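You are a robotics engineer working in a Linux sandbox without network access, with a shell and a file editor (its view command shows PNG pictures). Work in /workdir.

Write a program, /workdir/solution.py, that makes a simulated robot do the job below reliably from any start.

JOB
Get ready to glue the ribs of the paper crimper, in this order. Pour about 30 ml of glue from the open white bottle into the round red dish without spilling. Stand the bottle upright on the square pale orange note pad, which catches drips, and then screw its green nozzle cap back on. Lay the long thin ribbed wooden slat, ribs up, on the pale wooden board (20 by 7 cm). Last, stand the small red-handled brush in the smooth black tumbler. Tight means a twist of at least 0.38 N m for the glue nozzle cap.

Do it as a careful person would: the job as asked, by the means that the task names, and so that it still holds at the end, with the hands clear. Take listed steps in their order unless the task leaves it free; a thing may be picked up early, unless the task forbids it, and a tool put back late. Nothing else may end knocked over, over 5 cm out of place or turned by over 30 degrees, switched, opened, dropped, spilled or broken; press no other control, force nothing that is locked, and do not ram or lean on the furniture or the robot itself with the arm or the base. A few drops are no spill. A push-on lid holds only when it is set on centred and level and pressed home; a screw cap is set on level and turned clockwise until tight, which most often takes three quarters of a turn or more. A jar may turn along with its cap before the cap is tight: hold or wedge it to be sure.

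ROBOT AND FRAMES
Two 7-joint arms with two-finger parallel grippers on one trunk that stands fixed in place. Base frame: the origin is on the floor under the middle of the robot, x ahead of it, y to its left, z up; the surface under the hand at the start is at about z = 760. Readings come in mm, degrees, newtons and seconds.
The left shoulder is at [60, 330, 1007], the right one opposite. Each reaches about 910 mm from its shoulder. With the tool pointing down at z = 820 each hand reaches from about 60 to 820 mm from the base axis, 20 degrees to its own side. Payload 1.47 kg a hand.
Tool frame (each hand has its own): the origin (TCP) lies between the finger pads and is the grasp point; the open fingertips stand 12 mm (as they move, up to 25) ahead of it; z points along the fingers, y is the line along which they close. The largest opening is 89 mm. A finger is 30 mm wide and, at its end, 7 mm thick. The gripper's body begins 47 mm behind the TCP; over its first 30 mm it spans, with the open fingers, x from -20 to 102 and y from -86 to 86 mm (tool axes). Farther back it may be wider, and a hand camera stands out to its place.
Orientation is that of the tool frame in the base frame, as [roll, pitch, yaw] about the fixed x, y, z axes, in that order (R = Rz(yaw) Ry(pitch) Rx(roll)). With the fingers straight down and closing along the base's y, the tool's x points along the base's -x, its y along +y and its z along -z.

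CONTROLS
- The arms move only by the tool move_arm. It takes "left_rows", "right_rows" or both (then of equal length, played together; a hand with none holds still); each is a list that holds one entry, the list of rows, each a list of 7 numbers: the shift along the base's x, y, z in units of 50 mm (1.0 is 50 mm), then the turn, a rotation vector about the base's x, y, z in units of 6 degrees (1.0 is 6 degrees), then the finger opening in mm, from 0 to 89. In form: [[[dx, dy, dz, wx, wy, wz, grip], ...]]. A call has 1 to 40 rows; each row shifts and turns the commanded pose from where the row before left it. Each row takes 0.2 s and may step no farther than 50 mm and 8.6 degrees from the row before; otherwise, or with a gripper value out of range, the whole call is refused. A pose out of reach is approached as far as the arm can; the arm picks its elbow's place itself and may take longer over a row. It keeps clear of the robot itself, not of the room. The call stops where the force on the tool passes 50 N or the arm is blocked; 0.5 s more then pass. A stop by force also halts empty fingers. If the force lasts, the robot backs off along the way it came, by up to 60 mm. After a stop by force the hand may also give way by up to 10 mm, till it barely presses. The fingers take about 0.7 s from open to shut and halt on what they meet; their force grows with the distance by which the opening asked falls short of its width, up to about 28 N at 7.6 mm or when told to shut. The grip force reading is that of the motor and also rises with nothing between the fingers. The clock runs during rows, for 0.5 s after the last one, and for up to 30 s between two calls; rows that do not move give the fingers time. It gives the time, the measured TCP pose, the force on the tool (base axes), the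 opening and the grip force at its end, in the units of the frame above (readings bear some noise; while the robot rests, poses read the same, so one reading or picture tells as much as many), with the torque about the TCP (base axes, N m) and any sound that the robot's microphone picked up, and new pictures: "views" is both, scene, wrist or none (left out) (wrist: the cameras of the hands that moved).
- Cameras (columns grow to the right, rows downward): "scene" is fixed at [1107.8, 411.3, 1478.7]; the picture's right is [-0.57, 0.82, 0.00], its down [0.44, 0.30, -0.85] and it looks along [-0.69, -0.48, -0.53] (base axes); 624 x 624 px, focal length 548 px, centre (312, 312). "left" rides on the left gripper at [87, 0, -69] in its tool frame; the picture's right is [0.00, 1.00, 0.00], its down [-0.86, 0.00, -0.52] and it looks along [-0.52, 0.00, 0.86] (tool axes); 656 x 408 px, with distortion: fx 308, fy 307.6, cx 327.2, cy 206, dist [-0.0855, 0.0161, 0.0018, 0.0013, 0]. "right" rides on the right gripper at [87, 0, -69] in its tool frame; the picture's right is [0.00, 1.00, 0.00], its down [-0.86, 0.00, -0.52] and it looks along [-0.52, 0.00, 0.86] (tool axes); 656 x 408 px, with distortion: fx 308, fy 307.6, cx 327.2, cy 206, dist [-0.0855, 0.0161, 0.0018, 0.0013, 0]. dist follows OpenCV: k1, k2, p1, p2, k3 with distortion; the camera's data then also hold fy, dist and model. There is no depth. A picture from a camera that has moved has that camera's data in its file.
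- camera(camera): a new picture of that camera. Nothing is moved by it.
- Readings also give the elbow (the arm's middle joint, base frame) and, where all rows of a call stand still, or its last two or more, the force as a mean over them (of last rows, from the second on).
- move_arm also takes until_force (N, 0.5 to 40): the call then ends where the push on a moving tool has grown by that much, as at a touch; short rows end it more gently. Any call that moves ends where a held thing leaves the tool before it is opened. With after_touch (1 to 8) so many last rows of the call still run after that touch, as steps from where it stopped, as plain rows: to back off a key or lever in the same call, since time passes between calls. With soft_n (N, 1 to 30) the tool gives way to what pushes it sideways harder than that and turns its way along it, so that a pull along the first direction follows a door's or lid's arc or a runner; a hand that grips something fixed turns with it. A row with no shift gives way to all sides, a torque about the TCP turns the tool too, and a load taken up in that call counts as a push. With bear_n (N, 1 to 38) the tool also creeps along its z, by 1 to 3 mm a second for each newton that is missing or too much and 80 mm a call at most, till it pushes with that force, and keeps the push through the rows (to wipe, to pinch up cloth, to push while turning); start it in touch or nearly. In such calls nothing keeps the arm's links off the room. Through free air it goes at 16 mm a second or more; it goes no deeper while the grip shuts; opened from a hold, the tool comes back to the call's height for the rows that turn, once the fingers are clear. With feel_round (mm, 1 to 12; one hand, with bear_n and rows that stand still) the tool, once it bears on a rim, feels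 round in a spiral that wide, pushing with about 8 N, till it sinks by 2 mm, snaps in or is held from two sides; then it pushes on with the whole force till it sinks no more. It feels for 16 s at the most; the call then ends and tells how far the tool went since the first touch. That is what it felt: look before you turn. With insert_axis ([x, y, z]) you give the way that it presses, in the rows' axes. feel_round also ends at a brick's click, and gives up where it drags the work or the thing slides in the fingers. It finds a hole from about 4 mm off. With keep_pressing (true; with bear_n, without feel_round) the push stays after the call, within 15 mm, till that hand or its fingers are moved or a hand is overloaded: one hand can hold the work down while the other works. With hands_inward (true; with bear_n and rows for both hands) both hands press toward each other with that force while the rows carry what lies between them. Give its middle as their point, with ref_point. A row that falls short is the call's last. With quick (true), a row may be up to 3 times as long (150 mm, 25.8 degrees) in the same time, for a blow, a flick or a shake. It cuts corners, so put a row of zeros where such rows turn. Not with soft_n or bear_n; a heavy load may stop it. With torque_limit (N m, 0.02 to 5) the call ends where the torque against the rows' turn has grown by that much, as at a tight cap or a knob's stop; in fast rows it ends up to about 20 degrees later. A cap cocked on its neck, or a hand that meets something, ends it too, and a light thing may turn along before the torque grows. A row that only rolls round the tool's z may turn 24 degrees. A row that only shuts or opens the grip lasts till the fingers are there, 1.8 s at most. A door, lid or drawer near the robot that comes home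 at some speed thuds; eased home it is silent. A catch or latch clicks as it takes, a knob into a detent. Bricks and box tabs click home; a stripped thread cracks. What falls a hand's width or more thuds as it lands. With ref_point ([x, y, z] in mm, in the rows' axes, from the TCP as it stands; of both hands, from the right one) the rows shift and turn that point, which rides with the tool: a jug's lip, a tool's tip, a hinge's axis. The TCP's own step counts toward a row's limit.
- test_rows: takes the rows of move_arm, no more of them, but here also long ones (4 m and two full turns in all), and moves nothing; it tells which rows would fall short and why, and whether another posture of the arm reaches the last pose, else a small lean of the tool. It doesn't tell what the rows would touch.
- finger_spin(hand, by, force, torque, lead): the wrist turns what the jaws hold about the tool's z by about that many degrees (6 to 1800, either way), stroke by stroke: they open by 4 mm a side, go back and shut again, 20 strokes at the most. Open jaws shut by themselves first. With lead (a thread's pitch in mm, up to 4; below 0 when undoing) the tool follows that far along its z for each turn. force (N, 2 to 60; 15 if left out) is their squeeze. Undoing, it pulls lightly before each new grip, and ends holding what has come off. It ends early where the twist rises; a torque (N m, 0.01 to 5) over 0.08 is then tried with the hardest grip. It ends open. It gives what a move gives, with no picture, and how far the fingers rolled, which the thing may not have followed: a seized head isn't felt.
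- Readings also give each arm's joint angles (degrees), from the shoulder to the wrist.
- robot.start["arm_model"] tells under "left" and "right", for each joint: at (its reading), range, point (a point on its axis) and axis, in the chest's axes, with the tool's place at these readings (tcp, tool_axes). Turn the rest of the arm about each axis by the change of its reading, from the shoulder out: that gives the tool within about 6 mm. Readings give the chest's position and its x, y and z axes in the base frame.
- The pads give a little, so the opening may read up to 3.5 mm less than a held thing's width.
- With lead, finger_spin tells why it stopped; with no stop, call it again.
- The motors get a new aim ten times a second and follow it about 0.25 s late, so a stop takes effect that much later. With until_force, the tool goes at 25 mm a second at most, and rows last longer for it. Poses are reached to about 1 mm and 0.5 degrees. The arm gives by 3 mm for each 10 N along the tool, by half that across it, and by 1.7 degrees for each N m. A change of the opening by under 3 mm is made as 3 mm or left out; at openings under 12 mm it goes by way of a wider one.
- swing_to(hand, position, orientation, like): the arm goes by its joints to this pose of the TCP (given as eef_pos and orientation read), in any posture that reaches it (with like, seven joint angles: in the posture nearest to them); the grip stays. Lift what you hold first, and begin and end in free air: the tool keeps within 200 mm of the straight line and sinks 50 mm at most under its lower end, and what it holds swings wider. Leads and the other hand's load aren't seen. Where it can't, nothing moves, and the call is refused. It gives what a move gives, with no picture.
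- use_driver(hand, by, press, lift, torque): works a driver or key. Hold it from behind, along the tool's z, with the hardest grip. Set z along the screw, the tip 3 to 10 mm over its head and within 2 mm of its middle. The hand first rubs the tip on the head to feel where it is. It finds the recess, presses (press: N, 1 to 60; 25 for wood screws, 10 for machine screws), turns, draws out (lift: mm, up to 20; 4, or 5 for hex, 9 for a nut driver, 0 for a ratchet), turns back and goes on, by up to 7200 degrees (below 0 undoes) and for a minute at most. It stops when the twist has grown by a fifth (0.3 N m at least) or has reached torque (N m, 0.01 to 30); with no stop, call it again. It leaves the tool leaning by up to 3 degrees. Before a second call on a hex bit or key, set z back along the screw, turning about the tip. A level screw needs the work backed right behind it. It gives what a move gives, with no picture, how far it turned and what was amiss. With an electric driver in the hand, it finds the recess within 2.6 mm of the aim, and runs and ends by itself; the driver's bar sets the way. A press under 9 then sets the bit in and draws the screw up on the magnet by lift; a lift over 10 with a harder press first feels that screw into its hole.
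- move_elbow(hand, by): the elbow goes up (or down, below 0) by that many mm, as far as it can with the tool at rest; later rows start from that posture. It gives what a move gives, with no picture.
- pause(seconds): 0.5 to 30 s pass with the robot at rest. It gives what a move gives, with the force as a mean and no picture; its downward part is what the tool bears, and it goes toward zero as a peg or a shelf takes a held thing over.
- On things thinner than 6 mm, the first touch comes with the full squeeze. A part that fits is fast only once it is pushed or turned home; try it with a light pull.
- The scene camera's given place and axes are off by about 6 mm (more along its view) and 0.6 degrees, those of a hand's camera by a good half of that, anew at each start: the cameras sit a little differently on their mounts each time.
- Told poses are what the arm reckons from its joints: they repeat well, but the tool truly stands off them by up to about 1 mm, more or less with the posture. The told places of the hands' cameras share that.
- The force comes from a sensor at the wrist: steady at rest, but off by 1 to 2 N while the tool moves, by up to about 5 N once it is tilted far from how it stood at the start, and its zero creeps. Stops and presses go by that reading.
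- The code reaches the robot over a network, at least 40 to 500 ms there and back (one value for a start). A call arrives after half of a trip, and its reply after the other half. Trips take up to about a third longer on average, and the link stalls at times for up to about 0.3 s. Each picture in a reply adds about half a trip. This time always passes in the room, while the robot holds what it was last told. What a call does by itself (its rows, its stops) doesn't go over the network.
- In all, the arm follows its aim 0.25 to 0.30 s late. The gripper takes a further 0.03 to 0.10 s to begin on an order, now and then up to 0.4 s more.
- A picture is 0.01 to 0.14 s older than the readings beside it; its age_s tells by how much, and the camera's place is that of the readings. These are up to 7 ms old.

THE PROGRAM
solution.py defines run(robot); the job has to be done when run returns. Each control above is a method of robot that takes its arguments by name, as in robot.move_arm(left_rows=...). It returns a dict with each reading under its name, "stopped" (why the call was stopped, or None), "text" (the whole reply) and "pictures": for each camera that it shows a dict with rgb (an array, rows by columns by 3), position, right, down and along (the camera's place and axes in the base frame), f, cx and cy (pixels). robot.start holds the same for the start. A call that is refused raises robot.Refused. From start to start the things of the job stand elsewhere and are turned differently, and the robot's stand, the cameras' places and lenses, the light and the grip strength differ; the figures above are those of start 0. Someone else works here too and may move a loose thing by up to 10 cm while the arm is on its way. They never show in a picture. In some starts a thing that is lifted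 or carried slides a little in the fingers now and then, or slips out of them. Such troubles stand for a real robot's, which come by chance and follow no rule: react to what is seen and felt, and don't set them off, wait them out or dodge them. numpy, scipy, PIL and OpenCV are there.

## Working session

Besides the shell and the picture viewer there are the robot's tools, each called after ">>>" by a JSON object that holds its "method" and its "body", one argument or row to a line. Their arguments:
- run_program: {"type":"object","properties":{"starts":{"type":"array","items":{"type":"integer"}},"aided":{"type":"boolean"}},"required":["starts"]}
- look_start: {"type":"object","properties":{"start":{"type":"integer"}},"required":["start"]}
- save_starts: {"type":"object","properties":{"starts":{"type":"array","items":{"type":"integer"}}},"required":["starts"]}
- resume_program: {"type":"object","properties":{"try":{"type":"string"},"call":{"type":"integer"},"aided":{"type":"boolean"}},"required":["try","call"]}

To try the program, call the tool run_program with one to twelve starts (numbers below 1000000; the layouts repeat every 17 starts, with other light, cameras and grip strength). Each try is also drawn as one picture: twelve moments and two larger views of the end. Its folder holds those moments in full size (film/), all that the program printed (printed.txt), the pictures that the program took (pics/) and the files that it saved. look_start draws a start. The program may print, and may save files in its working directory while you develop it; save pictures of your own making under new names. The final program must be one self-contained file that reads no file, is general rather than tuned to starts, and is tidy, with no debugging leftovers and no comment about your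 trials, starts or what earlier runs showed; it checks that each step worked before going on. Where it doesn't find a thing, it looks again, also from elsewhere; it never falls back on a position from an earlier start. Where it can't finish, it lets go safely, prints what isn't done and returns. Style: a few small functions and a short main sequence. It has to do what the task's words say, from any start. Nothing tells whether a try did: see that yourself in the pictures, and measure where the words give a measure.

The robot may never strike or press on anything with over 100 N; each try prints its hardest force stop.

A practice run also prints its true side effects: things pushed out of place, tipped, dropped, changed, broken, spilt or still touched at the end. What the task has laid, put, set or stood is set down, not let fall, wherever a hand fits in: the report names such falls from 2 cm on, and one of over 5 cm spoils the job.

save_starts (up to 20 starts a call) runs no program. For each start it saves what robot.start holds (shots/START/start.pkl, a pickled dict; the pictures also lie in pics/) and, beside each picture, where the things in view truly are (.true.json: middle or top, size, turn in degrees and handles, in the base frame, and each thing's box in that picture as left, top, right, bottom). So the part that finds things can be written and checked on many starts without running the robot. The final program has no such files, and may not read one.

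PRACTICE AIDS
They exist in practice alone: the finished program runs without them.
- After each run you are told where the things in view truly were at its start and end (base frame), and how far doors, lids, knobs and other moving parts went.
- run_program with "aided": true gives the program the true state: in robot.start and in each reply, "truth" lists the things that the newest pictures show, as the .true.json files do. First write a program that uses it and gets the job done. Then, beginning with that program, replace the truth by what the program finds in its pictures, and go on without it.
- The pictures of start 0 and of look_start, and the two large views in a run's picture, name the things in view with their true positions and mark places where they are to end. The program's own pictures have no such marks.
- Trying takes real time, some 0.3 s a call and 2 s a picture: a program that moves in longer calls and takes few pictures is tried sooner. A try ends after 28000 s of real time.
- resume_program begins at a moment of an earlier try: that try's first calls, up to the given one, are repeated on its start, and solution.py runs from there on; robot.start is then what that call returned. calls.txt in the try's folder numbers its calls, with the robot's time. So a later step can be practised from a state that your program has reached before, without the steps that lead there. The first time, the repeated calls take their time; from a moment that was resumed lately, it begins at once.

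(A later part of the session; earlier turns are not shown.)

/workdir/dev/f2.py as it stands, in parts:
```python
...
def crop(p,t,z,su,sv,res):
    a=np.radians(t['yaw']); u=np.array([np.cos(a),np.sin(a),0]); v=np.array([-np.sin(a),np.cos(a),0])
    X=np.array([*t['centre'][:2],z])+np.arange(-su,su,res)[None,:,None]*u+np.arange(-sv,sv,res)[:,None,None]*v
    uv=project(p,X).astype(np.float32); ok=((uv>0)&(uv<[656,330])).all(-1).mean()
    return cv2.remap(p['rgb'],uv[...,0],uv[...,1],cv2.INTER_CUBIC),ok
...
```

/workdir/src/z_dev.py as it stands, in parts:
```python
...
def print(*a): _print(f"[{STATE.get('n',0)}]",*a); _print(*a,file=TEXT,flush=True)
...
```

```bash
cd /workdir && sed -n 760,1080p solution.py
```

```text
def pouring(dish, heading, tilt, skew):
    """The pose of the bottle with its lip over the dish's middle, as low as the dish's rim and the table allow."""
    heights = np.arange(NECK_TOP + 1)
    bulge = np.interp(heights, BOTTLE_HEIGHTS, BOTTLE_REACH) - BOTTLE_REACH[-1]
    sine, cosine = np.sin(np.radians(tilt)), np.cos(np.radians(tilt))
    behind, below = (NECK_TOP - heights) * sine - bulge * cosine, (NECK_TOP - heights) * cosine + bulge * sine
    lip = Pose(np.max(np.clip(109 - behind, 25, 58) + below) * UP, turn_matrix(tilt * LEFT))
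    return dish.facing(heading) @ lip @ Pose(-np.array([BOTTLE_REACH[-1], 0, NECK_TOP]), upright(-skew))


def bottle_route(bot, by_dish):
    """Takes the bottle across its flat sides, and carries it to the pad, straight or by way of the dish."""
    def route(side, skew, pitch, spout, stand):
        source, grasp = hold_of(bot, "bottle", Pose(56 * UP, attitude(side + skew, pitch)))
        goal, path, heading = bot.things["pad"].raised(PAD_TOP).facing(stand - grasp.heading), [], (source @ grasp).heading
        if by_dish:
            path = [pouring(bot.things["dish"], spout, tilt, grasp.heading) for tilt in (0, SAFE_TILT, SAFE_TILT, 80, 105)]
            path[:2] = path[0].at(TABLE + 150), path[1].raised(40)
            path += path[2::-1]
        turns = abs(wrap(spout - heading)) + abs(wrap(stand - spout)) if by_dish else abs(wrap(stand - heading))
        return transfer(bot, "bottle", grasp, 150, path + [goal.at(TABLE + 150), goal],
                        (skew / 20) ** 2 + abs(pitch - 25) / 30 + turns / 600)
    return route, {"side": [0, 180], "skew": np.arange(-30, 31, 5), "pitch": [20, 25, 30, 35], "spout": HEADINGS, "stand": HEADINGS}


def hold_route(bot, sides=(0, 180)):
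    """Holds the standing bottle low and by the fingertips, which leaves room above it for the other hand."""
    def route(side, skew, pitch):
        bottle, grasp = bot.things["bottle"], Pose(np.array([-10, 0, 52]), attitude(0 * pitch, pitch))
        return Route(approach(bottle.facing(bottle.yaw + side + skew) @ grasp), dislike=(skew / 12) ** 2 + abs(pitch - 15) / 3)
    return route, {"side": sides, "skew": np.arange(-30, 31, 5), "pitch": [12, 15, 18]}


CAP_GRASP = Pose(26.5 * UP, attitude(0, 90))


def cap_route(bot):
    def route(heading, yaw):
        seat = bot.things["bottle"].raised(CAP_SEAT).facing(yaw)
        return transfer(bot, "cap", Pose(0 * UP, upright(heading)) @ CAP_GRASP, PAD_TOP + NECK_TOP + 20,
                        [seat.raised(NECK_TOP + 20 - CAP_SEAT), seat], abs(yaw) / 200)
    return route, {"heading": HEADINGS, "yaw": HEADINGS}


def righting_route(bot):
    """Takes the fallen cap across its skirt, from the nozzle's side, and tips it back on its base."""
    def route(side, lean, turn):
        cap, skirt = bot.things["fallen cap"], Pose(SKIRT * UP, np.eye(3))
        grasp = Pose(skirt.position, attitude(side, 90 + np.where(side, -lean, lean))).back(15.5)
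        goal = cap.facing(cap.yaw + turn) @ Pose(17 * UP, turn_matrix(-95 * LEFT)) @ skirt.inverse()
        return transfer(bot, "fallen cap", grasp, 60, [goal.raised(60), goal], abs(turn) / 180)
    return route, {"side": [0, 180], "lean": np.arange(35, 61, 5), "turn": HEADINGS}


def screw_route(bot, hold):
    """Comes down on the cap and makes a stroke, with the camera away from the holding hand's or straight over it."""
    def route(side):
        start, end = (bot.things["cap"].facing(hold.heading + side + turn) @ CAP_GRASP for turn in (45, -45))
        return Route(approach(start), leave=[end])
    return route, {"side": [0, 180]}


SLAT_CHOICES = {"side": [0, 180], "along": np.arange(-80, 81, 10), "lean": [0, 0, 0, -3, 3, -6, 6, -12, 12], "end": [0, 180],
                "height": [30, 60, 100, 150, 190]}


def slat_grasp(side, along, lean):
    """The fingertips reach to the table and pinch the slat's edges."""
    return Pose(column(along) * AHEAD + 24.5 * UP, attitude(side, 90 + lean))


def slat_route(bot):
    def route(side, along, lean, end, height, slide):
        board = bot.things["board"]
        goal = board.facing(board.yaw + end) @ Pose(column(slide) * AHEAD + BOARD_TOP * UP, np.eye(3))
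        return transfer(bot, "slat", slat_grasp(side, along, lean), height, [goal.at(TABLE + height), goal],
                        (along / 60) ** 2 + abs(lean) / 3 + (slide / 15) ** 2 + height / 100)
    return route, {**SLAT_CHOICES, "slide": [0, 0, 0, -10, 10, -20, 20]}


def offer_route(bot):
    """Takes the upturned slat and holds it level across the robot's front."""
    def route(side, along, lean, end, height, out):
        goal = Pose(column(out) * AHEAD + HOVER * UP, upright(90 + end))
        return transfer(bot, "upturned slat", slat_grasp(side, along, lean), height, [goal], (along / 25) ** 2 + abs(lean) / 3)
    return route, {**SLAT_CHOICES, "out": [400, 450, 500]}


def roll_route(bot, hand):
    """Comes to the offered slat's end, with the fingers over and under it, rolls half a turn and leaves."""
    end = Pose(bot.where("upturned slat").raised(2.5).position, attitude(-90 * bot.arms[hand].sign, 0)).back(130)

    def route(way):
        rolls = [end @ Pose(0 * UP, upright(way * angle)) for angle in (90, 0, -90)]
        return Route(approach(rolls[0]) + rolls[1:] + [rolls[2].back(APPROACH)])
    return route, {"way": [1, -1]}


def brush_route(bot):
    """Takes the brush by its metal band and stands it up with the bristles on top."""
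    def route(side, lean, heading):
        grasp = Pose(np.array([42, 0, 5]), attitude(side, 90 + np.where(side, -lean, lean))).back(20)
        goal = Pose(bot.things["tumbler"].position + (TUMBLER_FLOOR + BRUSH_END) * UP, attitude(heading, 0))
        goal = goal @ Pose(-5 * UP, np.eye(3))
        return transfer(bot, "brush", grasp, 250, [goal.raised(160), goal], abs(lean - 10) / 15)
    return route, {"side": [0, 180], "lean": [0, 5, 10, 15, 20, 25], "heading": HEADINGS}


def lookout_route(bot, hand, point, drop):
    """Points a camera at a place, past the tall things and the other arm, also once that has come down by drop."""
    centres, radii = bot.hull(other_hand(hand))
    centres, radii = np.r_[centres, centres - drop * UP], np.r_[radii, radii]

    def route(heading, pitch, distance):
        eye = Pose(point, attitude(heading, pitch)).back(column(distance))
        sight = eye.place(np.linspace(0, distance - 90, 12, axis=-1)[..., None] * UP)
        gap = np.minimum(ball_gap(sight, np.zeros(12), centres, radii), post_gap(sight, bot.posts(POSTS)).min(-1))
        return Route([eye @ CAMERA.inverse()], dislike=6 * lack(gap.clip(-20), 45) + distance / 400)
    return route, {"heading": HEADINGS, "pitch": [40, 50, 60], "distance": [330, 400, 470, 540, 610]}


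# ---------------------------------------------------------------- looking about

STATIONS = np.array([(640, 170, 1030), (480, 130, 1030), (260, 110, 1060), (380, 290, 1030)])
PARKING = np.array([330, 500, 1100])
BASES = {"bottle": ("pad", PAD_TOP, (36, 36)), "cap": ("bottle", CAP_SEAT, (6, 6)),
         "slat": ("board", BOARD_TOP, (100, 30)), "upturned slat": ("board", BOARD_TOP, (100, 30))}
FALLEN = {"fallen cap": "cap", "upturned slat": "slat"}
NEEDED = {"bottle": 0.3, "cap": 0.53, "fallen cap": 0.52, "brush": 0.58, "slat": 0.42, "upturned slat": 0.5}
SEEN = 0.15


def go_to(bot, hand, position, pitch):
    def route(heading):
        return Route([Pose(position, attitude(heading, pitch))], dislike=abs(heading) / 30)
    bot.swing([hand], route, {"heading": np.arange(-20, 21, 10)}, count=200)


def park(bot, hand):
    place = PARKING * [1, bot.arms[hand].sign, 1]
    if length(bot.pose(hand).position - place) > 10:
        go_to(bot, hand, place, 90)


def offset(pose, base):
    """How far a pose is from the middle of a base, along and across that."""
    return abs((base.inverse() @ pose).position[:2])


def locate(bot, views, name):
    """Notes where a thing is: on the base where it belongs, on the table or, though it shows less well, where it was."""
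    need, before, fit = NEEDED.get(name, 0.35), bot.things.pop(name, None), find(views, name)
    if name in BASES and BASES[name][0] in bot.things.keys() - bot.held.keys():
        base, height, extent = bot.things[BASES[name][0]], *BASES[name][1:]
        on_top = find(views, name, base.position[:2, None] + [-70, 70], base.position[2] + height)
        if on_top.score > max(need, 0.75 * fit.score) and all(offset(on_top.pose, base) < extent):
            fit = on_top
    if name == "cap" and find(views, "fallen cap", fit.pose.position[:2, None] + [-30, 30]).score > max(need, fit.score):
        return
    if fit.score > need:
        bot.things[name] = fit.pose
    elif before and refine(views, MODELS[name], before, (3, 3, 0, 0, 0, 1)).score > 0.7 * need:
        bot.things[name] = before


def survey(bot, spread):
    """Looks over the table with the free hands, from places that vary by spread, and notes where the things are."""
    free = [hand for hand in HANDS if not bot.load(hand)]
    bot.views = views = []
    for station in STATIONS:
        for side in HANDS:
            hand = side if side in free else other_hand(side)
            with suppress(Trouble):
                go_to(bot, hand, station * [1, bot.arms[side].sign, 1] + spread * RANDOM.uniform((-1, -1, 0), 1), 60)
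                views.append(bot.view(hand))
    for hand in free:
        park(bot, hand)
    require(views, "the table cannot be seen")
    for name in ("pad", "board", "dish", "tumbler", "bottle", "cap", "slat", "brush", *FALLEN):
        if name not in bot.held and FALLEN.get(name) not in bot.things:
            locate(bot, views, name)
    if "bottle" in bot.things.keys() - bot.held.keys():
        bot.things["bottle"] = refine(views, MODELS["bottle"], bot.things["bottle"], (2, 2, 0, 0, 0, 60)).pose
    bot.clutter = clutter_distance(views, bot.posts(POSTS))


def watch(bot, hand, name):
    """Checks that a thing is still where it was, not shifted even along its length, and notes its place; gives the view."""
    model = CAPPED if name == "bottle" and "cap" in bot.placed else MODELS[name]
    view, size = bot.view(hand), model.point.max(0)[:2]
    fit = likelier(*(refine([view], model, bot.things[name], (along, 9, 0, 0, 0, 3), count=240) for along in (9, size[0])))
    require(fit.score > SEEN and all(offset(fit.pose, bot.things[name]) < 7 + size / 10), f"the {name} is not where it was")
    bot.things[name] = fit.pose
    return view


def stand_by(bot, hand, point, drop):
    """Brings a free hand to where it sees a place that the working hand's own camera cannot see."""
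    bot.swing([hand], *lookout_route(bot, hand, point, drop), count=400)


def regard(bot, name, *others):
    """Notes how a thing sits in the fingers, by that hand's view and any others; gives that view."""
    hand = bot.held[name].hand
    view = bot.view(hand)
    fit = likelier(*(refine([view, *others], MODELS[name], bot.where(name), (6, 3, 6, 0, tilt, 0), 12) for tilt in (0, 12)))
    require(fit.score > SEEN, f"the {name} does not show in the fingers")
    bot.held[name] = Held(hand, fit.pose.inverse() @ bot.pose(hand))
    return view


# ---------------------------------------------------------------- handling things

Grip = namedtuple("Grip", "opening leaving least most flat clear")
Grip.__doc__ = """The openings before and after a grasp, the least and most width in it, whether the thing lies flat,
and how high over the table it is clear of the place where it is set down."""
GRIPS = {"bottle": Grip(OPEN, OPEN, 36, 52, False, 150), "cap": Grip(42, 42, 26, 32, False, 155),
         "slat": Grip(36, 42, 16, 23, True, 40), "upturned slat": Grip(36, 42, 16, 23, True, 40),
         "brush": Grip(36, 26, 12, 19, True, 250), "fallen cap": Grip(46, 46, 26, 33, True, 60)}


def touch_down(bot, hand, goal, slack=7):
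    """Lowers a hand till it bears on something, which has to be at about the goal."""
    require(not bot.play(hand, [goal.raised(slack + 3)], step=5, until_force=5), f"the {hand} hand met something too soon")
    require(bot.play(hand, [goal.raised(-slack)], step=2, until_force=3), f"the {hand} hand met nothing")


def shut_on(bot, hand, name):
    bot.jaws(hand, 0)
    require(GRIPS[name].least < bot.width(hand) < GRIPS[name].most, f"the fingers did not close on the {name}")


def seize(bot, hand, name, route, choice):
    """Closes in on a thing and shuts the fingers on it, looking at it anew at every stage."""
    grip = GRIPS[name]
    for back in (APPROACH, 65, 35, 22 * grip.flat):
        watch(bot, hand, name)
        bot.grip[hand] = grip.opening
        bot.move(hand, route(**choice).take[-1].back(back), step=30)
    if grip.flat:
        touch_down(bot, hand, route(**choice).take[-1], 15)
    shut_on(bot, hand, name)
    if grip.flat:
        watch(bot, hand, name)


def take(bot, name, route, options, hands=HANDS, count=600, **how):
    """Picks a thing up unless it is held, and lifts it; gives the hand and the choice for the rest of the route."""
    how.update(handled=name, opening=GRIPS[name].opening, count=count)
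    if name in bot.held:
        _, hand, choice, *_ = bot.plans([bot.held[name].hand], route, options, swing=False, **how)[0]
    else:
        _, hand, choice, *_ = bot.swing(hands, route, options, **how)
        seize(bot, hand, name, route, choice)
        bot.held[name] = Held(hand, route(**choice).grasp)
        bot.placed.discard(name)
    bot.move(hand, route(**choice).carry[0], step=25)
    return hand, choice


def release(bot, hand, name):
    """Opens the fingers and draws them back."""
    bot.things[name] = bot.where(name)
    bot.held.pop(name, None)
    bot.placed.add(name)
    bot.jaws(hand, GRIPS[name].leaving)
    bot.move(hand, bot.pose(hand).back(RETREAT), step=20)


def clear_away(bot, hand):
    """Takes an empty hand up and to its side."""
    pose = bot.pose(hand)
    bot.move(hand, pose.at(max(pose.position[2], HOVER)))
    bot.jaws(hand, OPEN)
    park(bot, hand)


def set_down(bot, name, route, options):
    """Takes a thing unless it is held, and lets go of it where it meets the table at the route's end."""
    hand, choice = take(bot, name, route, options)
    bot.move(hand, route(**choice).carry[-2], route(**choice).carry[-1].raised(18), step=30, turn=6)
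    touch_down(bot, hand, route(**choice).carry[-1], 12)
    release(bot, hand, name)
    clear_away(bot, hand)


def put_back(bot, name):
    """Sets a thing down where it was taken from."""
    def route(turn, height):
        goal = bot.things[name].facing(bot.things[name].yaw + turn)
        return transfer(bot, name, None, height, [goal.at(TABLE + height), goal], abs(turn) / 90 + height / 200)
    set_down(bot, name, route, {"turn": HEADINGS, "height": GRIPS[name].clear + np.array([0, 55, 110])})


def rests_on_base(bot, name, extent):
    """Whether a thing was set down, is on top of its base, and is this near the middle of that."""
    if name not in bot.placed or not {name, BASES[name][0]} <= bot.things.keys():
        return False
    pose, base, height = bot.things[name], bot.things[BASES[name][0]], BASES[name][1]
    return abs(pose.position[2] - base.position[2] - height) < 5 and all(offset(pose, base) < extent)


# ---------------------------------------------------------------- the glue

DOSE, AFTERFLOW = 30.0, 1.5


def is_poured(bot):
    return bot.glue > DOSE - AFTERFLOW


def pour_glue(bot):
    route, options = bottle_route(bot, by_dish=True)
    hand, choice = take(bot, "bottle", route, options, count=1500, into="dish")

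    def tip(tilt, lift=0, turn=6):
        grasp = bot.held["bottle"].grasp
        bot.move(hand, pouring(bot.things["dish"], choice["spout"], tilt, grasp.heading).raised(lift) @ grasp, step=25, turn=turn)
```

```bash
cd /workdir && sed -n 1080,1370p solution.py
```

```text
    regard(bot, "bottle")
    bot.move(hand, route(**choice).carry[1], step=25, turn=6)
    over_dish = bot.pose(hand)
    try:
        for lift in (40, 0):
            tip(SAFE_TILT, lift)
            watch(bot, hand, "dish")
        regard(bot, "bottle")
        meter_out(bot, hand, tip)
    finally:
        tip(SAFE_TILT)
        bot.call("pause", seconds=3)
        tip(SAFE_TILT, 40)
        bot.move(hand, over_dish, step=25, turn=6)
    stand_bottle(bot)


def meter_out(bot, hand, tip):
    """Tilts the bottle on, slowly once the glue runs, till the dish holds the dose."""
    tilt, amounts, dish = SAFE_TILT, [0, 0], bot.things["dish"]
    while not is_poured(bot):
        require(tilt < 110, "no more glue comes out")
        tilt += 0.4 if bot.glue > 6 else 1.5
        tip(tilt, turn=0.5)
        view = bot.view(hand)
        dish = refine([view], RIM, dish, (3, 3, 2, 0, 0, 0), 16).pose
        amounts.append(glue_amount(view, dish))
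        bot.glue = np.median(amounts[-3:])


def is_on_pad(bot):
    return rests_on_base(bot, "bottle", 16)


def stand_bottle(bot):
    route, options = bottle_route(bot, by_dish=False)
    hand, choice = take(bot, "bottle", route, options)
    helper = other_hand(hand)
    bot.move(hand, route(**choice).carry[-2], route(**choice).carry[-1].raised(60), step=25, turn=6)
    stand_by(bot, helper, bot.things["pad"].raised(PAD_TOP).position, 60)
    regard(bot, "bottle", watch(bot, helper, "pad"))
    touch_down(bot, hand, route(**choice).carry[-1])
    watch(bot, helper, "pad")
    require(all(offset(bot.where("bottle"), bot.things["pad"]) < 10), "the bottle is not in the middle of the pad")
    release(bot, hand, "bottle")
    park(bot, helper)
    clear_away(bot, hand)


# ---------------------------------------------------------------- the cap

TWIST = 0.5
AT_NECK = {"handled": "bottle", "opening": GRIPS["cap"].opening, "room": 15}


def is_capped(bot):
    return rests_on_base(bot, "cap", 6)


def is_tight(bot):
    return bot.tight


def put_cap_on(bot):
    """Lowers the cap over the neck, again and a little aside if it lands on the rim, and lets it rest there."""
    route, options = cap_route(bot)
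    hand, choice = take(bot, "cap", route, options, into="bottle")

    def over_rim(gap, aside=0):
        position, axes = route(**choice).carry[-1].raised(NECK_TOP + gap - CAP_SEAT)
        return Pose(position + aside, axes)

    for gap in (20, 8):
        bot.move(hand, over_rim(gap), step=25, turn=6)
        ring = refine([regard(bot, "cap")], RING, bot.things["bottle"], (7, 7, 0, 0, 0, 0))
        require(ring.score > SEEN, "the bottle's neck does not show")
        bot.things["bottle"] = ring.pose
    for aside in (0.7 * np.sqrt(count) * level(137.5 * count) for count in range(25)):
        bot.move(hand, over_rim(4, aside))
        require(bot.play(hand, [over_rim(-15, aside)], step=2, until_force=3), "the cap has missed the neck")
        if bot.pose(hand).position[2] < over_rim(-5).position[2]:
            bot.cap_turn = 0.0
            release(bot, hand, "cap")
            clear_away(bot, hand)
            return
    raise Trouble("the cap does not settle on the neck")


def plan_holds(bot):
    """The ways for a free hand to hold the bottle so that the other can reach its cap, the best first."""
    found = []
    for hand, side in [(hand, side) for hand in HANDS for side in (0, 180) if not bot.load(hand)]:
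        with suppress(Trouble):
            route, options = hold_route(bot, [side])
            plan = bot.plans([hand], route, options, count=400, handled="bottle")[0]
            screw = bot.plans([other_hand(hand)], *screw_route(bot, route(**plan.choice).take[-1]), beside=plan.last, **AT_NECK)[0]
            found.append(plan._replace(cost=plan.cost + screw.cost))
    require(found, "the hands cannot both reach the bottle")
    return sorted(found, key=lambda plan: plan.cost)


def screw_cap(bot):
    if "cap" not in bot.things:
        set_down(bot, "fallen cap", *righting_route(bot))
        del bot.things["fallen cap"]
        return
    if not is_capped(bot):
        put_cap_on(bot)
    hold = hold_route(bot)[0]
    _, holder, choice, *_ = bot.begin(hold, plan_holds(bot))
    seize(bot, holder, "bottle", hold, choice)
    watch(bot, holder, "bottle")
    bot.things["cap"] = bot.things["bottle"].raised(CAP_SEAT)
    screw, options = screw_route(bot, bot.pose(holder))
    _, capper, choice, *_ = bot.swing([other_hand(holder)], screw, options, **AT_NECK)
    bot.grip[capper] = GRIPS["cap"].opening
    bot.move(capper, *screw(**choice).take[1:], step=20)
    tighten(bot, capper, bot.pose(holder).heading + choice["side"])
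    bot.move(capper, bot.pose(capper).raised(APPROACH), step=20)
    clear_away(bot, capper)
    release(bot, holder, "bottle")
    clear_away(bot, holder)


def stroke(bot, hand, heading, angle, pace):
    """Grips the cap, turns it clockwise by the angle or till it resists, and lets go; tells whether it resisted."""
    start, end = (bot.things["cap"].facing(heading + way * angle / 2) @ CAP_GRASP for way in (1, -1))
    bot.move(hand, start)
    shut_on(bot, hand, "cap")
    stop = bot.play(hand, [Pose(bot.pose(hand).position, end.axes)], turn=pace, bear_n=5, torque_limit=TWIST)
    bot.cap_turn += wrap(start.yaw - bot.pose(hand).yaw)
    bot.jaws(hand, GRIPS["cap"].leaving)
    return "torque" in stop


def tighten(bot, hand, heading):
    """Turns the cap on till it twice withstands the twist. If it binds early, it is cocked and is turned back."""
    stops = 0
    for _ in range(14):
        stops = stops + 1 if stroke(bot, hand, heading, 90, 2 if stops else 5) else 0
        if stops and bot.cap_turn < 100:
            stops = 0
            stroke(bot, hand, heading, -90, 5)
        if stops == 2:
            bot.tight = True
            return
    raise Trouble("the cap does not get tight")


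# ---------------------------------------------------------------- the slat and the brush

def is_on_board(bot):
    return rests_on_base(bot, "slat", (45, 12))


def lay_slat(bot):
    if "slat" not in bot.things:
        turn_slat_over(bot)
    set_down(bot, "slat", *slat_route(bot))


def turn_slat_over(bot):
    """One hand offers the upturned slat and lets go, the other rolls it over by its end, the first takes it again."""
    offer, options = offer_route(bot)
    hand, choice = take(bot, "upturned slat", offer, options)
    bot.move(hand, offer(**choice).carry[-1], step=30)
    helper, grasp, hold = other_hand(hand), bot.held["upturned slat"].grasp, bot.pose(hand)
    roll, options = roll_route(bot, helper)
    _, before, *rolls, after = roll(**bot.swing([helper], roll, options, opening=40, beside=bot.joints(hand)).choice).take
    bot.grip[helper] = 40
    bot.move(helper, before, rolls[0], step=20)
    bot.jaws(helper, 0)
    require(bot.width(helper) > 1.5, "the other hand has missed the slat")
    del bot.held["upturned slat"]
    bot.jaws(hand, 50)
    bot.move(hand, hold.raised(30))
    bot.play(helper, rolls[1:])
    if not bot.is_at(helper, rolls[-1], 8):
        bot.move(helper, rolls[1], rolls[0])
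    bot.move(hand, hold.raised(-3), step=15)
    shut_on(bot, hand, "slat")
    bot.things["slat"], bot.held["slat"] = bot.things.pop("upturned slat"), Held(hand, grasp)
    bot.jaws(helper, 40)
    bot.move(helper, after, step=20)
    clear_away(bot, helper)


def is_in_tumbler(bot):
    """Whether the brush has left its place on the table and shows in the tumbler's dark mouth."""
    if "brush" in bot.held or "brush" in bot.things.keys() - bot.placed or "tumbler" not in bot.things:
        return False
    mouth = bot.things["tumbler"].place(np.array([oval(radius, 125, 48)[0] for radius in range(4, 26, 2)]))
    return any(np.mean(view.read(view.rgb[..., 0] - view.rgb[..., 1], mouth) > 12) > 0.015 for view in bot.views)


def stand_brush(bot):
    route, options = brush_route(bot)
    hand, choice = take(bot, "brush", route, options, into="tumbler")
    helper = other_hand(hand)
    bot.move(hand, route(**choice).carry[-2], step=30)
    stand_by(bot, helper, bot.things["tumbler"].raised(165).position, 100)
    regard(bot, "brush", watch(bot, helper, "tumbler"))
    bot.move(hand, route(**choice).carry[-2])
    touch_down(bot, hand, route(**choice).carry[-1].raised(6), 18)
    watch(bot, helper, "tumbler")
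    require(length(offset(bot.where("brush"), bot.things["tumbler"])) < 25, "the brush is not in the tumbler")
    bot.move(hand, bot.pose(hand).raised(3))
    release(bot, hand, "brush")
    del bot.things["brush"]
    park(bot, helper)
    clear_away(bot, hand)


# ---------------------------------------------------------------- the job

Step = namedtuple("Step", "do is_done words")
STEPS = [Step(pour_glue, is_poured, "pour the glue into the dish"),
         Step(stand_bottle, is_on_pad, "stand the bottle on the pad"),
         Step(screw_cap, is_tight, "screw the cap on tight"),
         Step(lay_slat, is_on_board, "lay the slat on the board"),
         Step(stand_brush, is_in_tumbler, "stand the brush in the tumbler")]
ROUNDS = 20


def steps_left(bot):
    return [step for step in STEPS if not step.is_done(bot)]


def back_off(bot):
    """Takes the hands out of the work, the higher one first; what they still carry, they keep."""
    for name in bot.lost():
        del bot.held[name]
    for hand in sorted(HANDS, key=lambda hand: -bot.pose(hand).position[2]):
        name, pose = bot.load(hand), bot.pose(hand)
        with suppress(Trouble):
            if name:
                bot.move(hand, pose.raised(max(0, TABLE + GRIPS[name].clear - bot.where(name).position[2])), step=25)
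                continue
            bot.jaws(hand, np.clip(bot.width(hand) + 16, bot.grip[hand], OPEN))
            if pose.position[2] < HOVER - 10:
                bot.move(hand, pose.back(RETREAT), step=20)
            clear_away(bot, hand)


def unload(bot, names):
    """Puts these things back if they are still held."""
    for name in bot.held.keys() & names:
        try:
            put_back(bot, name)
        except Trouble as trouble:
            print(f"Putting the {name} back: {trouble}.")
            back_off(bot)


def give_up(bot):
    """Frees the hands; what cannot be put back is set down right where it is."""
    unload(bot, list(bot.held))
    for name, (hand, _) in list(bot.held.items()):
        with suppress(Trouble):
            bot.play(hand, [bot.pose(hand).at(TABLE)], step=5, until_force=4)
            release(bot, hand, name)
    back_off(bot)
    print("Not done:", "; ".join(step.words for step in steps_left(bot)) or "the last look over the table")


def run(robot):
    """Looks over the table and does the first step that is left, till a look shows that none is."""
    bot, troubles = Bot(robot), 0
    for _ in range(ROUNDS):
        carried = list(bot.held)
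        try:
            survey(bot, min(20 * troubles, 50))
            if not steps_left(bot):
                print(f"Done, with about {bot.glue + AFTERFLOW:.0f} ml of glue in the dish.")
                return
            steps_left(bot)[0].do(bot)
        except Trouble as trouble:
            print(f"Beginning again: {trouble}.")
            troubles += 1
            back_off(bot)
            unload(bot, carried + [name for name in GRIPS if GRIPS[name].flat])
    give_up(bot)
```

>>> {"method": "run_program", "body": {
  "starts": [306,316,321,307],
  "aided": false
}}

```text
start 306: the program ran to its end; ended at 512 s after 314 calls; force stops 0; side effects: none; picture: runs/042_start306/film.png
truly, at the start (base frame, mm): white glue bottle middle [504.0, 28.0, 823.0], turned -41.0 degrees; glue dish middle [281.0, 25.0, 783.0], turned 44.0 degrees; sticky notes middle [420.0, 133.0, 765.0], turned 2.0 degrees; three-rib crimper slat middle [708.0, -301.0, 762.0], turned 87.0 degrees; scrap board middle [561.0, -150.0, 766.0], turned 101.0 degrees; glue brush middle [276.0, -163.0, 765.0], turned -72.0 degrees; black tumbler middle [413.0, 241.0, 823.0], turned 23.0 degrees; glue nozzle cap middle [410.0, -50.0, 783.0], turned 90.0 degrees
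truly, at the end (base frame, mm): white glue bottle middle [420.0, 130.0, 833.0], turned -71.0 degrees; glue dish middle [281.0, 25.0, 783.0], turned 44.0 degrees; sticky notes middle [420.0, 133.0, 765.0], turned 2.0 degrees; three-rib crimper slat middle [564.0, -149.0, 774.0], turned 101.0 degrees; scrap board middle [561.0, -150.0, 766.0], turned 101.0 degrees; glue brush middle [428.0, 251.0, 847.0], turned 35.0 degrees; black tumbler middle [413.0, 241.0, 823.0], turned 23.0 degrees; glue stick cap middle [430.0, 480.0, 842.0], turned 90.0 degrees; glue stick middle [430.0, 480.0, 804.0], turned 90.0 degrees; bone folder middle [340.0, 530.0, 763.0], turned 90.0 degrees; finished prop bag middle [500.0, -600.0, 783.0]; yardstick middle [270.0, 650.0, 761.0], turned 90.0 degrees; spring clamp arm middle [382.0, 699.0, 773.0], turned to -0.0 degrees (shut 0.0, open 36.0); spring clamp middle [413.0, 695.0, 773.0], turned 90.0 degrees; stapler arm middle [535.0, 272.0, 801.0], turned to -0.0 degrees (shut 0.0, open 9.0); glue nozzle cap middle [420.0, 130.0, 907.0], turned -161.0 degrees
truly, parts that move: stapler arm turns from 0 (shut) to 9 (open) degrees: -0 at the start, -0 to -0 on the way, -0 at the end; binder clip handle turns from 0 (shut) to 42 (open) degrees: -0 at the start, -0 to -0 on the way, -0 at the end; binder clip handle turns from 0 (shut) to 42 (open) degrees: -0 at the start, -0 to -0 on the way, -0 at the end; spring clamp arm turns from 0 (shut) to 36 (open) degrees: -0 at the start, -0 to -0 on the way, -0 at the end; binder clip handle turns from 0 (shut) to 42 (open) degrees: -0 at the start, -0 to -0 on the way, -0 at the end
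Done, with about 31 ml of glue in the dish.

start 316: the program ran to its end; ended at 715 s after 383 calls; force stops 0; side effects: none; picture: runs/042_start316/film.png
truly, at the start (base frame, mm): white glue bottle middle [718.0, -1.0, 823.0], turned -176.0 degrees; glue dish middle [438.0, 88.0, 783.0], turned 172.0 degrees; sticky notes middle [302.0, 9.0, 765.0], turned 30.0 degrees; three-rib crimper slat middle [695.0, -120.0, 762.0], turned -8.0 degrees; scrap board middle [531.0, -286.0, 766.0], turned -132.0 degrees; glue brush middle [302.0, -125.0, 765.0], turned 14.0 degrees; black tumbler middle [565.0, 100.0, 823.0], turned -70.0 degrees; glue nozzle cap middle [410.0, -50.0, 783.0], turned 90.0 degrees; stapler arm middle [535.0, 272.0, 801.0], turned to -0.0 degrees (shut 0.0, open 9.0)
truly, at the end (base frame, mm): white glue bottle middle [301.0, 9.0, 833.0], turned -177.0 degrees; glue dish middle [438.0, 88.0, 783.0], turned 172.0 degrees; sticky notes middle [302.0, 9.0, 765.0], turned 30.0 degrees; three-rib crimper slat middle [530.0, -283.0, 774.0], turned -132.0 degrees; scrap board middle [531.0, -286.0, 766.0], turned -132.0 degrees; glue brush middle [569.0, 83.0, 847.0], turned -66.0 degrees; black tumbler middle [565.0, 100.0, 823.0], turned -70.0 degrees; glue stick cap middle [430.0, 480.0, 842.0], turned 90.0 degrees; glue stick middle [430.0, 480.0, 804.0], turned 90.0 degrees; bone folder middle [340.0, 530.0, 763.0], turned 90.0 degrees; finished prop bag middle [500.0, -600.0, 783.0]; yardstick middle [270.0, 650.0, 761.0], turned 90.0 degrees; spring clamp arm middle [382.0, 699.0, 773.0], turned to -0.0 degrees (shut 0.0, open 36.0); spring clamp middle [413.0, 695.0, 773.0], turned 90.0 degrees; stapler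 arm middle [535.0, 272.0, 801.0], turned to -0.0 degrees (shut 0.0, open 9.0); stapler middle [535.0, 270.0, 776.0], turned 98.0 degrees
truly, parts that move: stapler arm turns from 0 (shut) to 9 (open) degrees: -0 at the start, -0 to -0 on the way, -0 at the end; binder clip handle turns from 0 (shut) to 42 (open) degrees: -0 at the start, -0 to -0 on the way, -0 at the end; binder clip handle turns from 0 (shut) to 42 (open) degrees: -0 at the start, -0 to -0 on the way, -0 at the end; left glasses arm turns from 0 (shut) to 72 (open) degrees: 0 at the start, 0 to 0 on the way, 0 at the end; spring clamp arm turns from 0 (shut) to 36 (open) degrees: -0 at the start, -0 to -0 on the way, -0 at the end; binder clip handle turns from 0 (shut) to 42 (open) degrees: -0 at the start, -0 to -0 on the way, -0 at the end
Beginning again: the bottle slipped out of the fingers.
Beginning again: the slat slipped out of the fingers.
Done, with about 31 ml of glue in the dish.

start 321: the program ran to its end; ended at 484 s after 300 calls; force stops 0; side effects: none; picture: runs/042_start321/film.png
truly, at the start (base frame, mm): white glue bottle middle [695.0, -51.0, 823.0], turned -56.0 degrees; glue dish middle [345.0, 28.0, 783.0], turned -94.0 degrees; sticky notes middle [490.0, 210.0, 765.0], turned 122.0 degrees; three-rib crimper slat middle [725.0, -251.0, 762.0], turned 95.0 degrees; scrap board middle [650.0, -241.0, 766.0], turned 93.0 degrees; glue brush middle [488.0, -206.0, 765.0], turned 123.0 degrees; black tumbler middle [552.0, 11.0, 823.0], turned 79.0 degrees; glue nozzle cap middle [460.0, -100.0, 783.0], turned 90.0 degrees; stapler arm middle [585.0, 222.0, 801.0], turned to -0.0 degrees (shut 0.0, open 9.0); glue stick cap middle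 [480.0, 430.0, 842.0], turned 90.0 degrees; stapler middle [585.0, 220.0, 776.0], turned 98.0 degrees; glue stick middle [480.0, 430.0, 804.0], turned 90.0 degrees
truly, at the end (base frame, mm): white glue bottle middle [492.0, 208.0, 833.0], turned -138.0 degrees; glue dish middle [345.0, 28.0, 783.0], turned -94.0 degrees; sticky notes middle [490.0, 210.0, 765.0], turned 122.0 degrees; three-rib crimper slat middle [649.0, -238.0, 774.0], turned 93.0 degrees; scrap board middle [650.0, -241.0, 766.0], turned 93.0 degrees; glue brush middle [561.0, -4.0, 847.0], turned -63.0 degrees; black tumbler middle [552.0, 11.0, 823.0], turned 79.0 degrees; glue stick cap middle [480.0, 430.0, 842.0], turned 90.0 degrees; glue stick middle [480.0, 430.0, 804.0], turned 90.0 degrees; bone folder middle [390.0, 480.0, 763.0], turned 90.0 degrees; yardstick middle [320.0, 600.0, 761.0], turned 90.0 degrees; spring clamp arm middle [432.0, 649.0, 773.0], turned to -0.0 degrees (shut 0.0, open 36.0); spring clamp middle [463.0, 645.0, 773.0], turned 90.0 degrees; glue nozzle cap middle [492.0, 208.0, 907.0], turned -174.0 degrees; finished prop bag middle [550.0, -650.0, 783.0]
truly, parts that move: stapler arm turns from 0 (shut) to 9 (open) degrees: -0 at the start, -0 to -0 on the way, -0 at the end; binder clip handle turns from 0 (shut) to 42 (open) degrees: -0 at the start, -0 to -0 on the way, -0 at the end; binder clip handle turns from 0 (shut) to 42 (open) degrees: -0 at the start, -0 to -0 on the way, -0 at the end; left glasses arm turns from 0 (shut) to 72 (open) degrees: 0 at the start, 0 to 0 on the way, 0 at the end; spring clamp arm turns from 0 (shut) to 36 (open) degrees: -0 at the start, -0 to -0 on the way, -0 at the end; binder clip handle turns from 0 (shut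) to 42 (open) degrees: -0 at the start, -0 to -0 on the way, -0 at the end
Done, with about 31 ml of glue in the dish.

start 307: the program ran to its end; ended at 734 s after 390 calls; force stops 0; side effects: none; picture: runs/042_start307/film.png
truly, at the start (base frame, mm): white glue bottle middle [512.0, 51.0, 823.0], turned -71.0 degrees; glue dish middle [390.0, 359.0, 783.0], turned -168.0 degrees; sticky notes middle [358.0, 28.0, 765.0], turned 13.0 degrees; three-rib crimper slat middle [626.0, -251.0, 762.0], turned -100.0 degrees; scrap board middle [460.0, -284.0, 766.0], turned 17.0 degrees; glue brush middle [282.0, -240.0, 765.0], turned 78.0 degrees; black tumbler middle [716.0, 84.0, 823.0], turned 50.0 degrees; glue nozzle cap middle [410.0, -50.0, 783.0], turned 90.0 degrees; stapler arm middle [535.0, 272.0, 801.0], turned to -0.0 degrees (shut 0.0, open 9.0); stapler middle [535.0, 270.0, 776.0], turned 98.0 degrees
truly, at the end (base frame, mm): white glue bottle middle [354.0, 21.0, 833.0], turned 88.0 degrees; glue dish middle [390.0, 359.0, 783.0], turned -168.0 degrees; sticky notes middle [359.0, 29.0, 765.0], turned 13.0 degrees; three-rib crimper slat middle [462.0, -284.0, 774.0], turned 16.0 degrees; scrap board middle [462.0, -288.0, 766.0], turned 19.0 degrees; glue brush middle [700.0, 89.0, 847.0], turned 164.0 degrees; black tumbler middle [716.0, 84.0, 823.0], turned 50.0 degrees; glue stick cap middle [430.0, 480.0, 842.0], turned 90.0 degrees; glue stick middle [430.0, 480.0, 804.0], turned 90.0 degrees; bone folder middle [340.0, 530.0, 763.0], turned 90.0 degrees; finished prop bag middle [500.0, -600.0, 783.0]; yardstick middle [270.0, 650.0, 761.0], turned 90.0 degrees; spring clamp arm middle [382.0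, 699.0, 773.0], turned to -0.0 degrees (shut 0.0, open 36.0); spring clamp middle [413.0, 695.0, 773.0], turned 90.0 degrees; stapler arm middle [535.0, 272.0, 801.0], turned to -0.0 degrees (shut 0.0, open 9.0); stapler middle [535.0, 270.0, 776.0], turned 98.0 degrees
truly, parts that move: stapler arm turns from 0 (shut) to 9 (open) degrees: -0 at the start, -0 to -0 on the way, -0 at the end; binder clip handle turns from 0 (shut) to 42 (open) degrees: -0 at the start, -0 to -0 on the way, -0 at the end; binder clip handle turns from 0 (shut) to 42 (open) degrees: -0 at the start, -0 to -0 on the way, -0 at the end; left glasses arm turns from 0 (shut) to 72 (open) degrees: 0 at the start, 0 to 0 on the way, 0 at the end; spring clamp arm turns from 0 (shut) to 36 (open) degrees: -0 at the start, -0 to -0 on the way, -0 at the end; binder clip handle turns from 0 (shut) to 42 (open) degrees: -0 at the start, -0 to -0 on the way, -0 at the end; right glasses arm turns from 0 (shut) to 72 (open) degrees: 0 at the start, 0 to 0 on the way, 0 at the end
Beginning again: the slat slipped out of the fingers.
Beginning again: the slat slipped out of the fingers.
Done, with about 31 ml of glue in the dish.
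```

View /workdir/runs/042_start316/film.png

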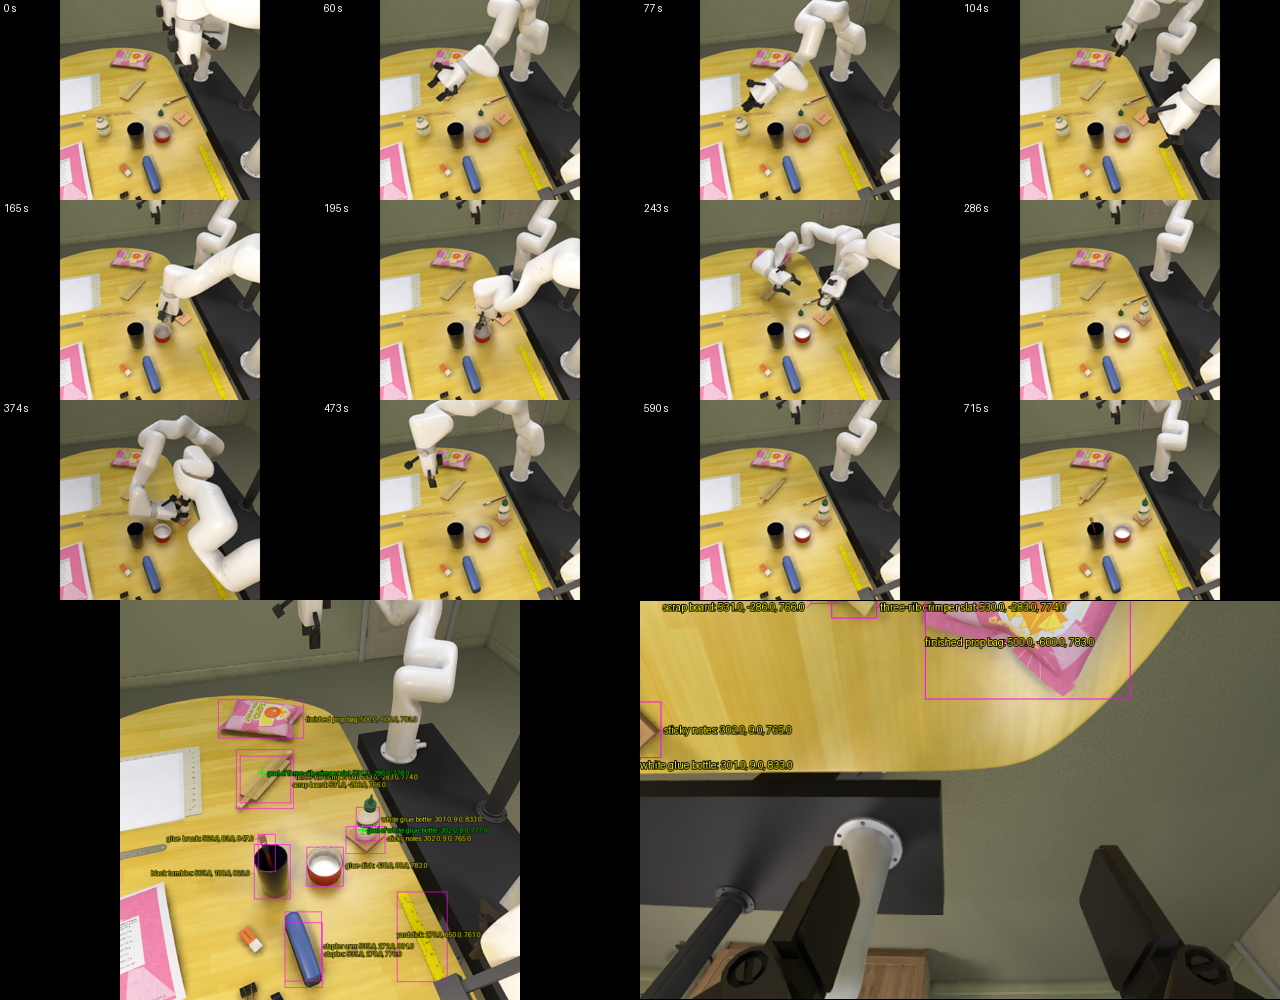

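```bash
cd /workdir && cat runs/042_start316/printed.txt; ls runs/042_start316; head -120 runs/042_start316/calls.txt | cut -c1-170
```

```text
Beginning again: the bottle slipped out of the fingers.
Beginning again: the slat slipped out of the fingers.
Done, with about 31 ml of glue in the dish.
calls.txt
film
film.png
pics
printed.txt
solution.py
1 4.4 s swing_to
2 4.6 s camera
3 9.1 s swing_to
4 9.3 s camera
5 11.2 s swing_to
6 11.4 s camera
7 13.2 s swing_to
8 13.5 s camera
9 15.6 s swing_to
10 15.8 s camera
11 17.6 s swing_to
12 17.9 s camera
13 19.8 s swing_to
14 20.1 s camera
15 21.9 s swing_to
16 22.2 s camera
17 24.3 s swing_to
18 26.1 s swing_to
19 59.8 s swing_to
20 60.1 s camera
21 62.3 s move_arm
22 62.6 s camera
23 64.0 s move_arm
24 64.2 s camera
25 65.5 s move_arm
26 65.7 s camera
27 67.1 s move_arm
28 69.1 s move_arm
29 70.8 s move_arm
30 71.8 s move_arm
31 72.8 s move_arm
32 73.8 s move_arm
33 75.2 s move_arm
34 76.8 s move_arm
35 78.0 s move_arm
36 79.6 s move_arm
37 83.1 s swing_to
38 86.1 s swing_to
39 86.3 s camera
40 89.3 s swing_to
41 89.6 s camera
42 91.3 s swing_to
43 91.5 s camera
44 93.9 s swing_to
45 94.1 s camera
46 96.8 s swing_to
47 97.1 s camera
48 99.1 s swing_to
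49 99.3 s camera
50 101.1 s swing_to
51 101.4 s camera
52 104.0 s swing_to
53 104.4 s camera
54 106.3 s swing_to
55 108.2 s swing_to
56 138.7 s swing_to
57 138.9 s camera
58 142.0 s move_arm
59 142.3 s camera
60 143.7 s move_arm
61 143.9 s camera
62 145.5 s move_arm
63 145.8 s camera
64 147.2 s move_arm
65 149.2 s move_arm
66 151.2 s move_arm
67 151.4 s camera
68 155.2 s move_arm
69 158.0 s move_arm
70 158.3 s camera
71 159.8 s move_arm
72 160.1 s camera
73 160.6 s camera
74 163.0 s move_arm
75 163.3 s camera
76 164.8 s move_arm
77 165.2 s camera
78 166.7 s move_arm
79 167.0 s camera
80 168.8 s move_arm
81 169.0 s camera
82 170.7 s move_arm
83 170.9 s camera
84 172.7 s move_arm
85 173.0 s camera
86 174.8 s move_arm
87 175.1 s camera
88 176.8 s move_arm
89 177.1 s camera
90 178.7 s move_arm
91 179.0 s camera
92 180.6 s move_arm
93 180.8 s camera
94 182.6 s move_arm
95 183.0 s camera
96 184.8 s move_arm
97 185.1 s camera
98 186.8 s move_arm
99 187.1 s camera
100 188.8 s move_arm
101 189.1 s camera
102 190.7 s move_arm
103 190.9 s camera
104 192.5 s move_arm
105 192.8 s camera
106 194.7 s move_arm
107 195.0 s camera
108 196.6 s move_arm
109 196.9 s camera
110 198.7 s move_arm
111 199.0 s camera
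112 200.8 s move_arm
113 201.0 s camera
114 202.7 s move_arm
115 202.9 s camera
116 204.5 s move_arm
117 204.7 s camera
118 206.2 s move_arm
119 206.5 s camera
120 207.7 s move_arm
```

```bash
cd /workdir && ls runs/042_start307/film; cat > dev/ends.py <<'E'
"""Montage of the last scene moment of each try of the given runs, cropped to the table."""
import sys, glob, os
from PIL import Image, ImageDraw
dirs = sorted(d for n in sys.argv[1:] for d in glob.glob(f"/workdir/runs/{n}_start*"))
tiles = []
for d in dirs:
    im = Image.open(d + "/film.png").convert("RGB").crop((120, 660, 520, 1000)).resize((640, 544), Image.LANCZOS)
    fs = sorted(glob.glob(d + "/film/*"))
    im = Image.open([f for f in fs][-1]).convert("RGB") if False else im
    ImageDraw.Draw(im).text((5, 5), os.path.basename(d), fill="white")
    tiles.append(im)
cols = 2
out = Image.new("RGB", (640 * cols, 544 * ((len(tiles) + cols - 1) // cols)))
for i, t in enumerate(tiles):
    out.paste(t, (640 * (i % cols), 544 * (i // cols)))
out.save("/workdir/my/ends.png")
E
python - <<'E'
from PIL import Image
import glob
for f in sorted(glob.glob('/workdir/runs/042_start307/film/*')): print(f, Image.open(f).size)
E
```

```text
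00_0s.png
01_61s.png
02_85s.png
03_109s.png
04_136s.png
05_174s.png
06_239s.png
07_296s.png
08_367s.png
09_485s.png
10_608s.png
11_734s.png
/workdir/runs/042_start307/film/00_0s.png (640, 400)
/workdir/runs/042_start307/film/01_61s.png (640, 400)
/workdir/runs/042_start307/film/02_85s.png (640, 400)
/workdir/runs/042_start307/film/03_109s.png (640, 400)
/workdir/runs/042_start307/film/04_136s.png (640, 400)
/workdir/runs/042_start307/film/05_174s.png (640, 400)
/workdir/runs/042_start307/film/06_239s.png (640, 400)
/workdir/runs/042_start307/film/07_296s.png (640, 400)
/workdir/runs/042_start307/film/08_367s.png (640, 400)
/workdir/runs/042_start307/film/09_485s.png (640, 400)
/workdir/runs/042_start307/film/10_608s.png (640, 400)
/workdir/runs/042_start307/film/11_734s.png (640, 400)
```

```bash
cd /workdir && cat > dev/ends.py <<'E'
"""Montage of the last scene moment of each try of the given runs, cropped to the table."""
import sys, glob, os
from PIL import Image, ImageDraw
dirs = sorted(d for n in sys.argv[1:] for d in glob.glob(f"/workdir/runs/{n}_start*"))
tiles = []
for d in dirs:
    im = Image.open(sorted(glob.glob(d + "/film/*"))[-1]).convert("RGB").crop((160, 100, 460, 350)).resize((660, 550), Image.LANCZOS)
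    ImageDraw.Draw(im).text((5, 5), os.path.basename(d), fill="white")
    tiles.append(im)
cols = 2
out = Image.new("RGB", (660 * cols, 550 * ((len(tiles) + cols - 1) // cols)))
for i, t in enumerate(tiles):
    out.paste(t, (660 * (i % cols), 550 * (i // cols)))
out.save("/workdir/my/ends.png")
E
python dev/ends.py 042
```

```text
(no output)
```

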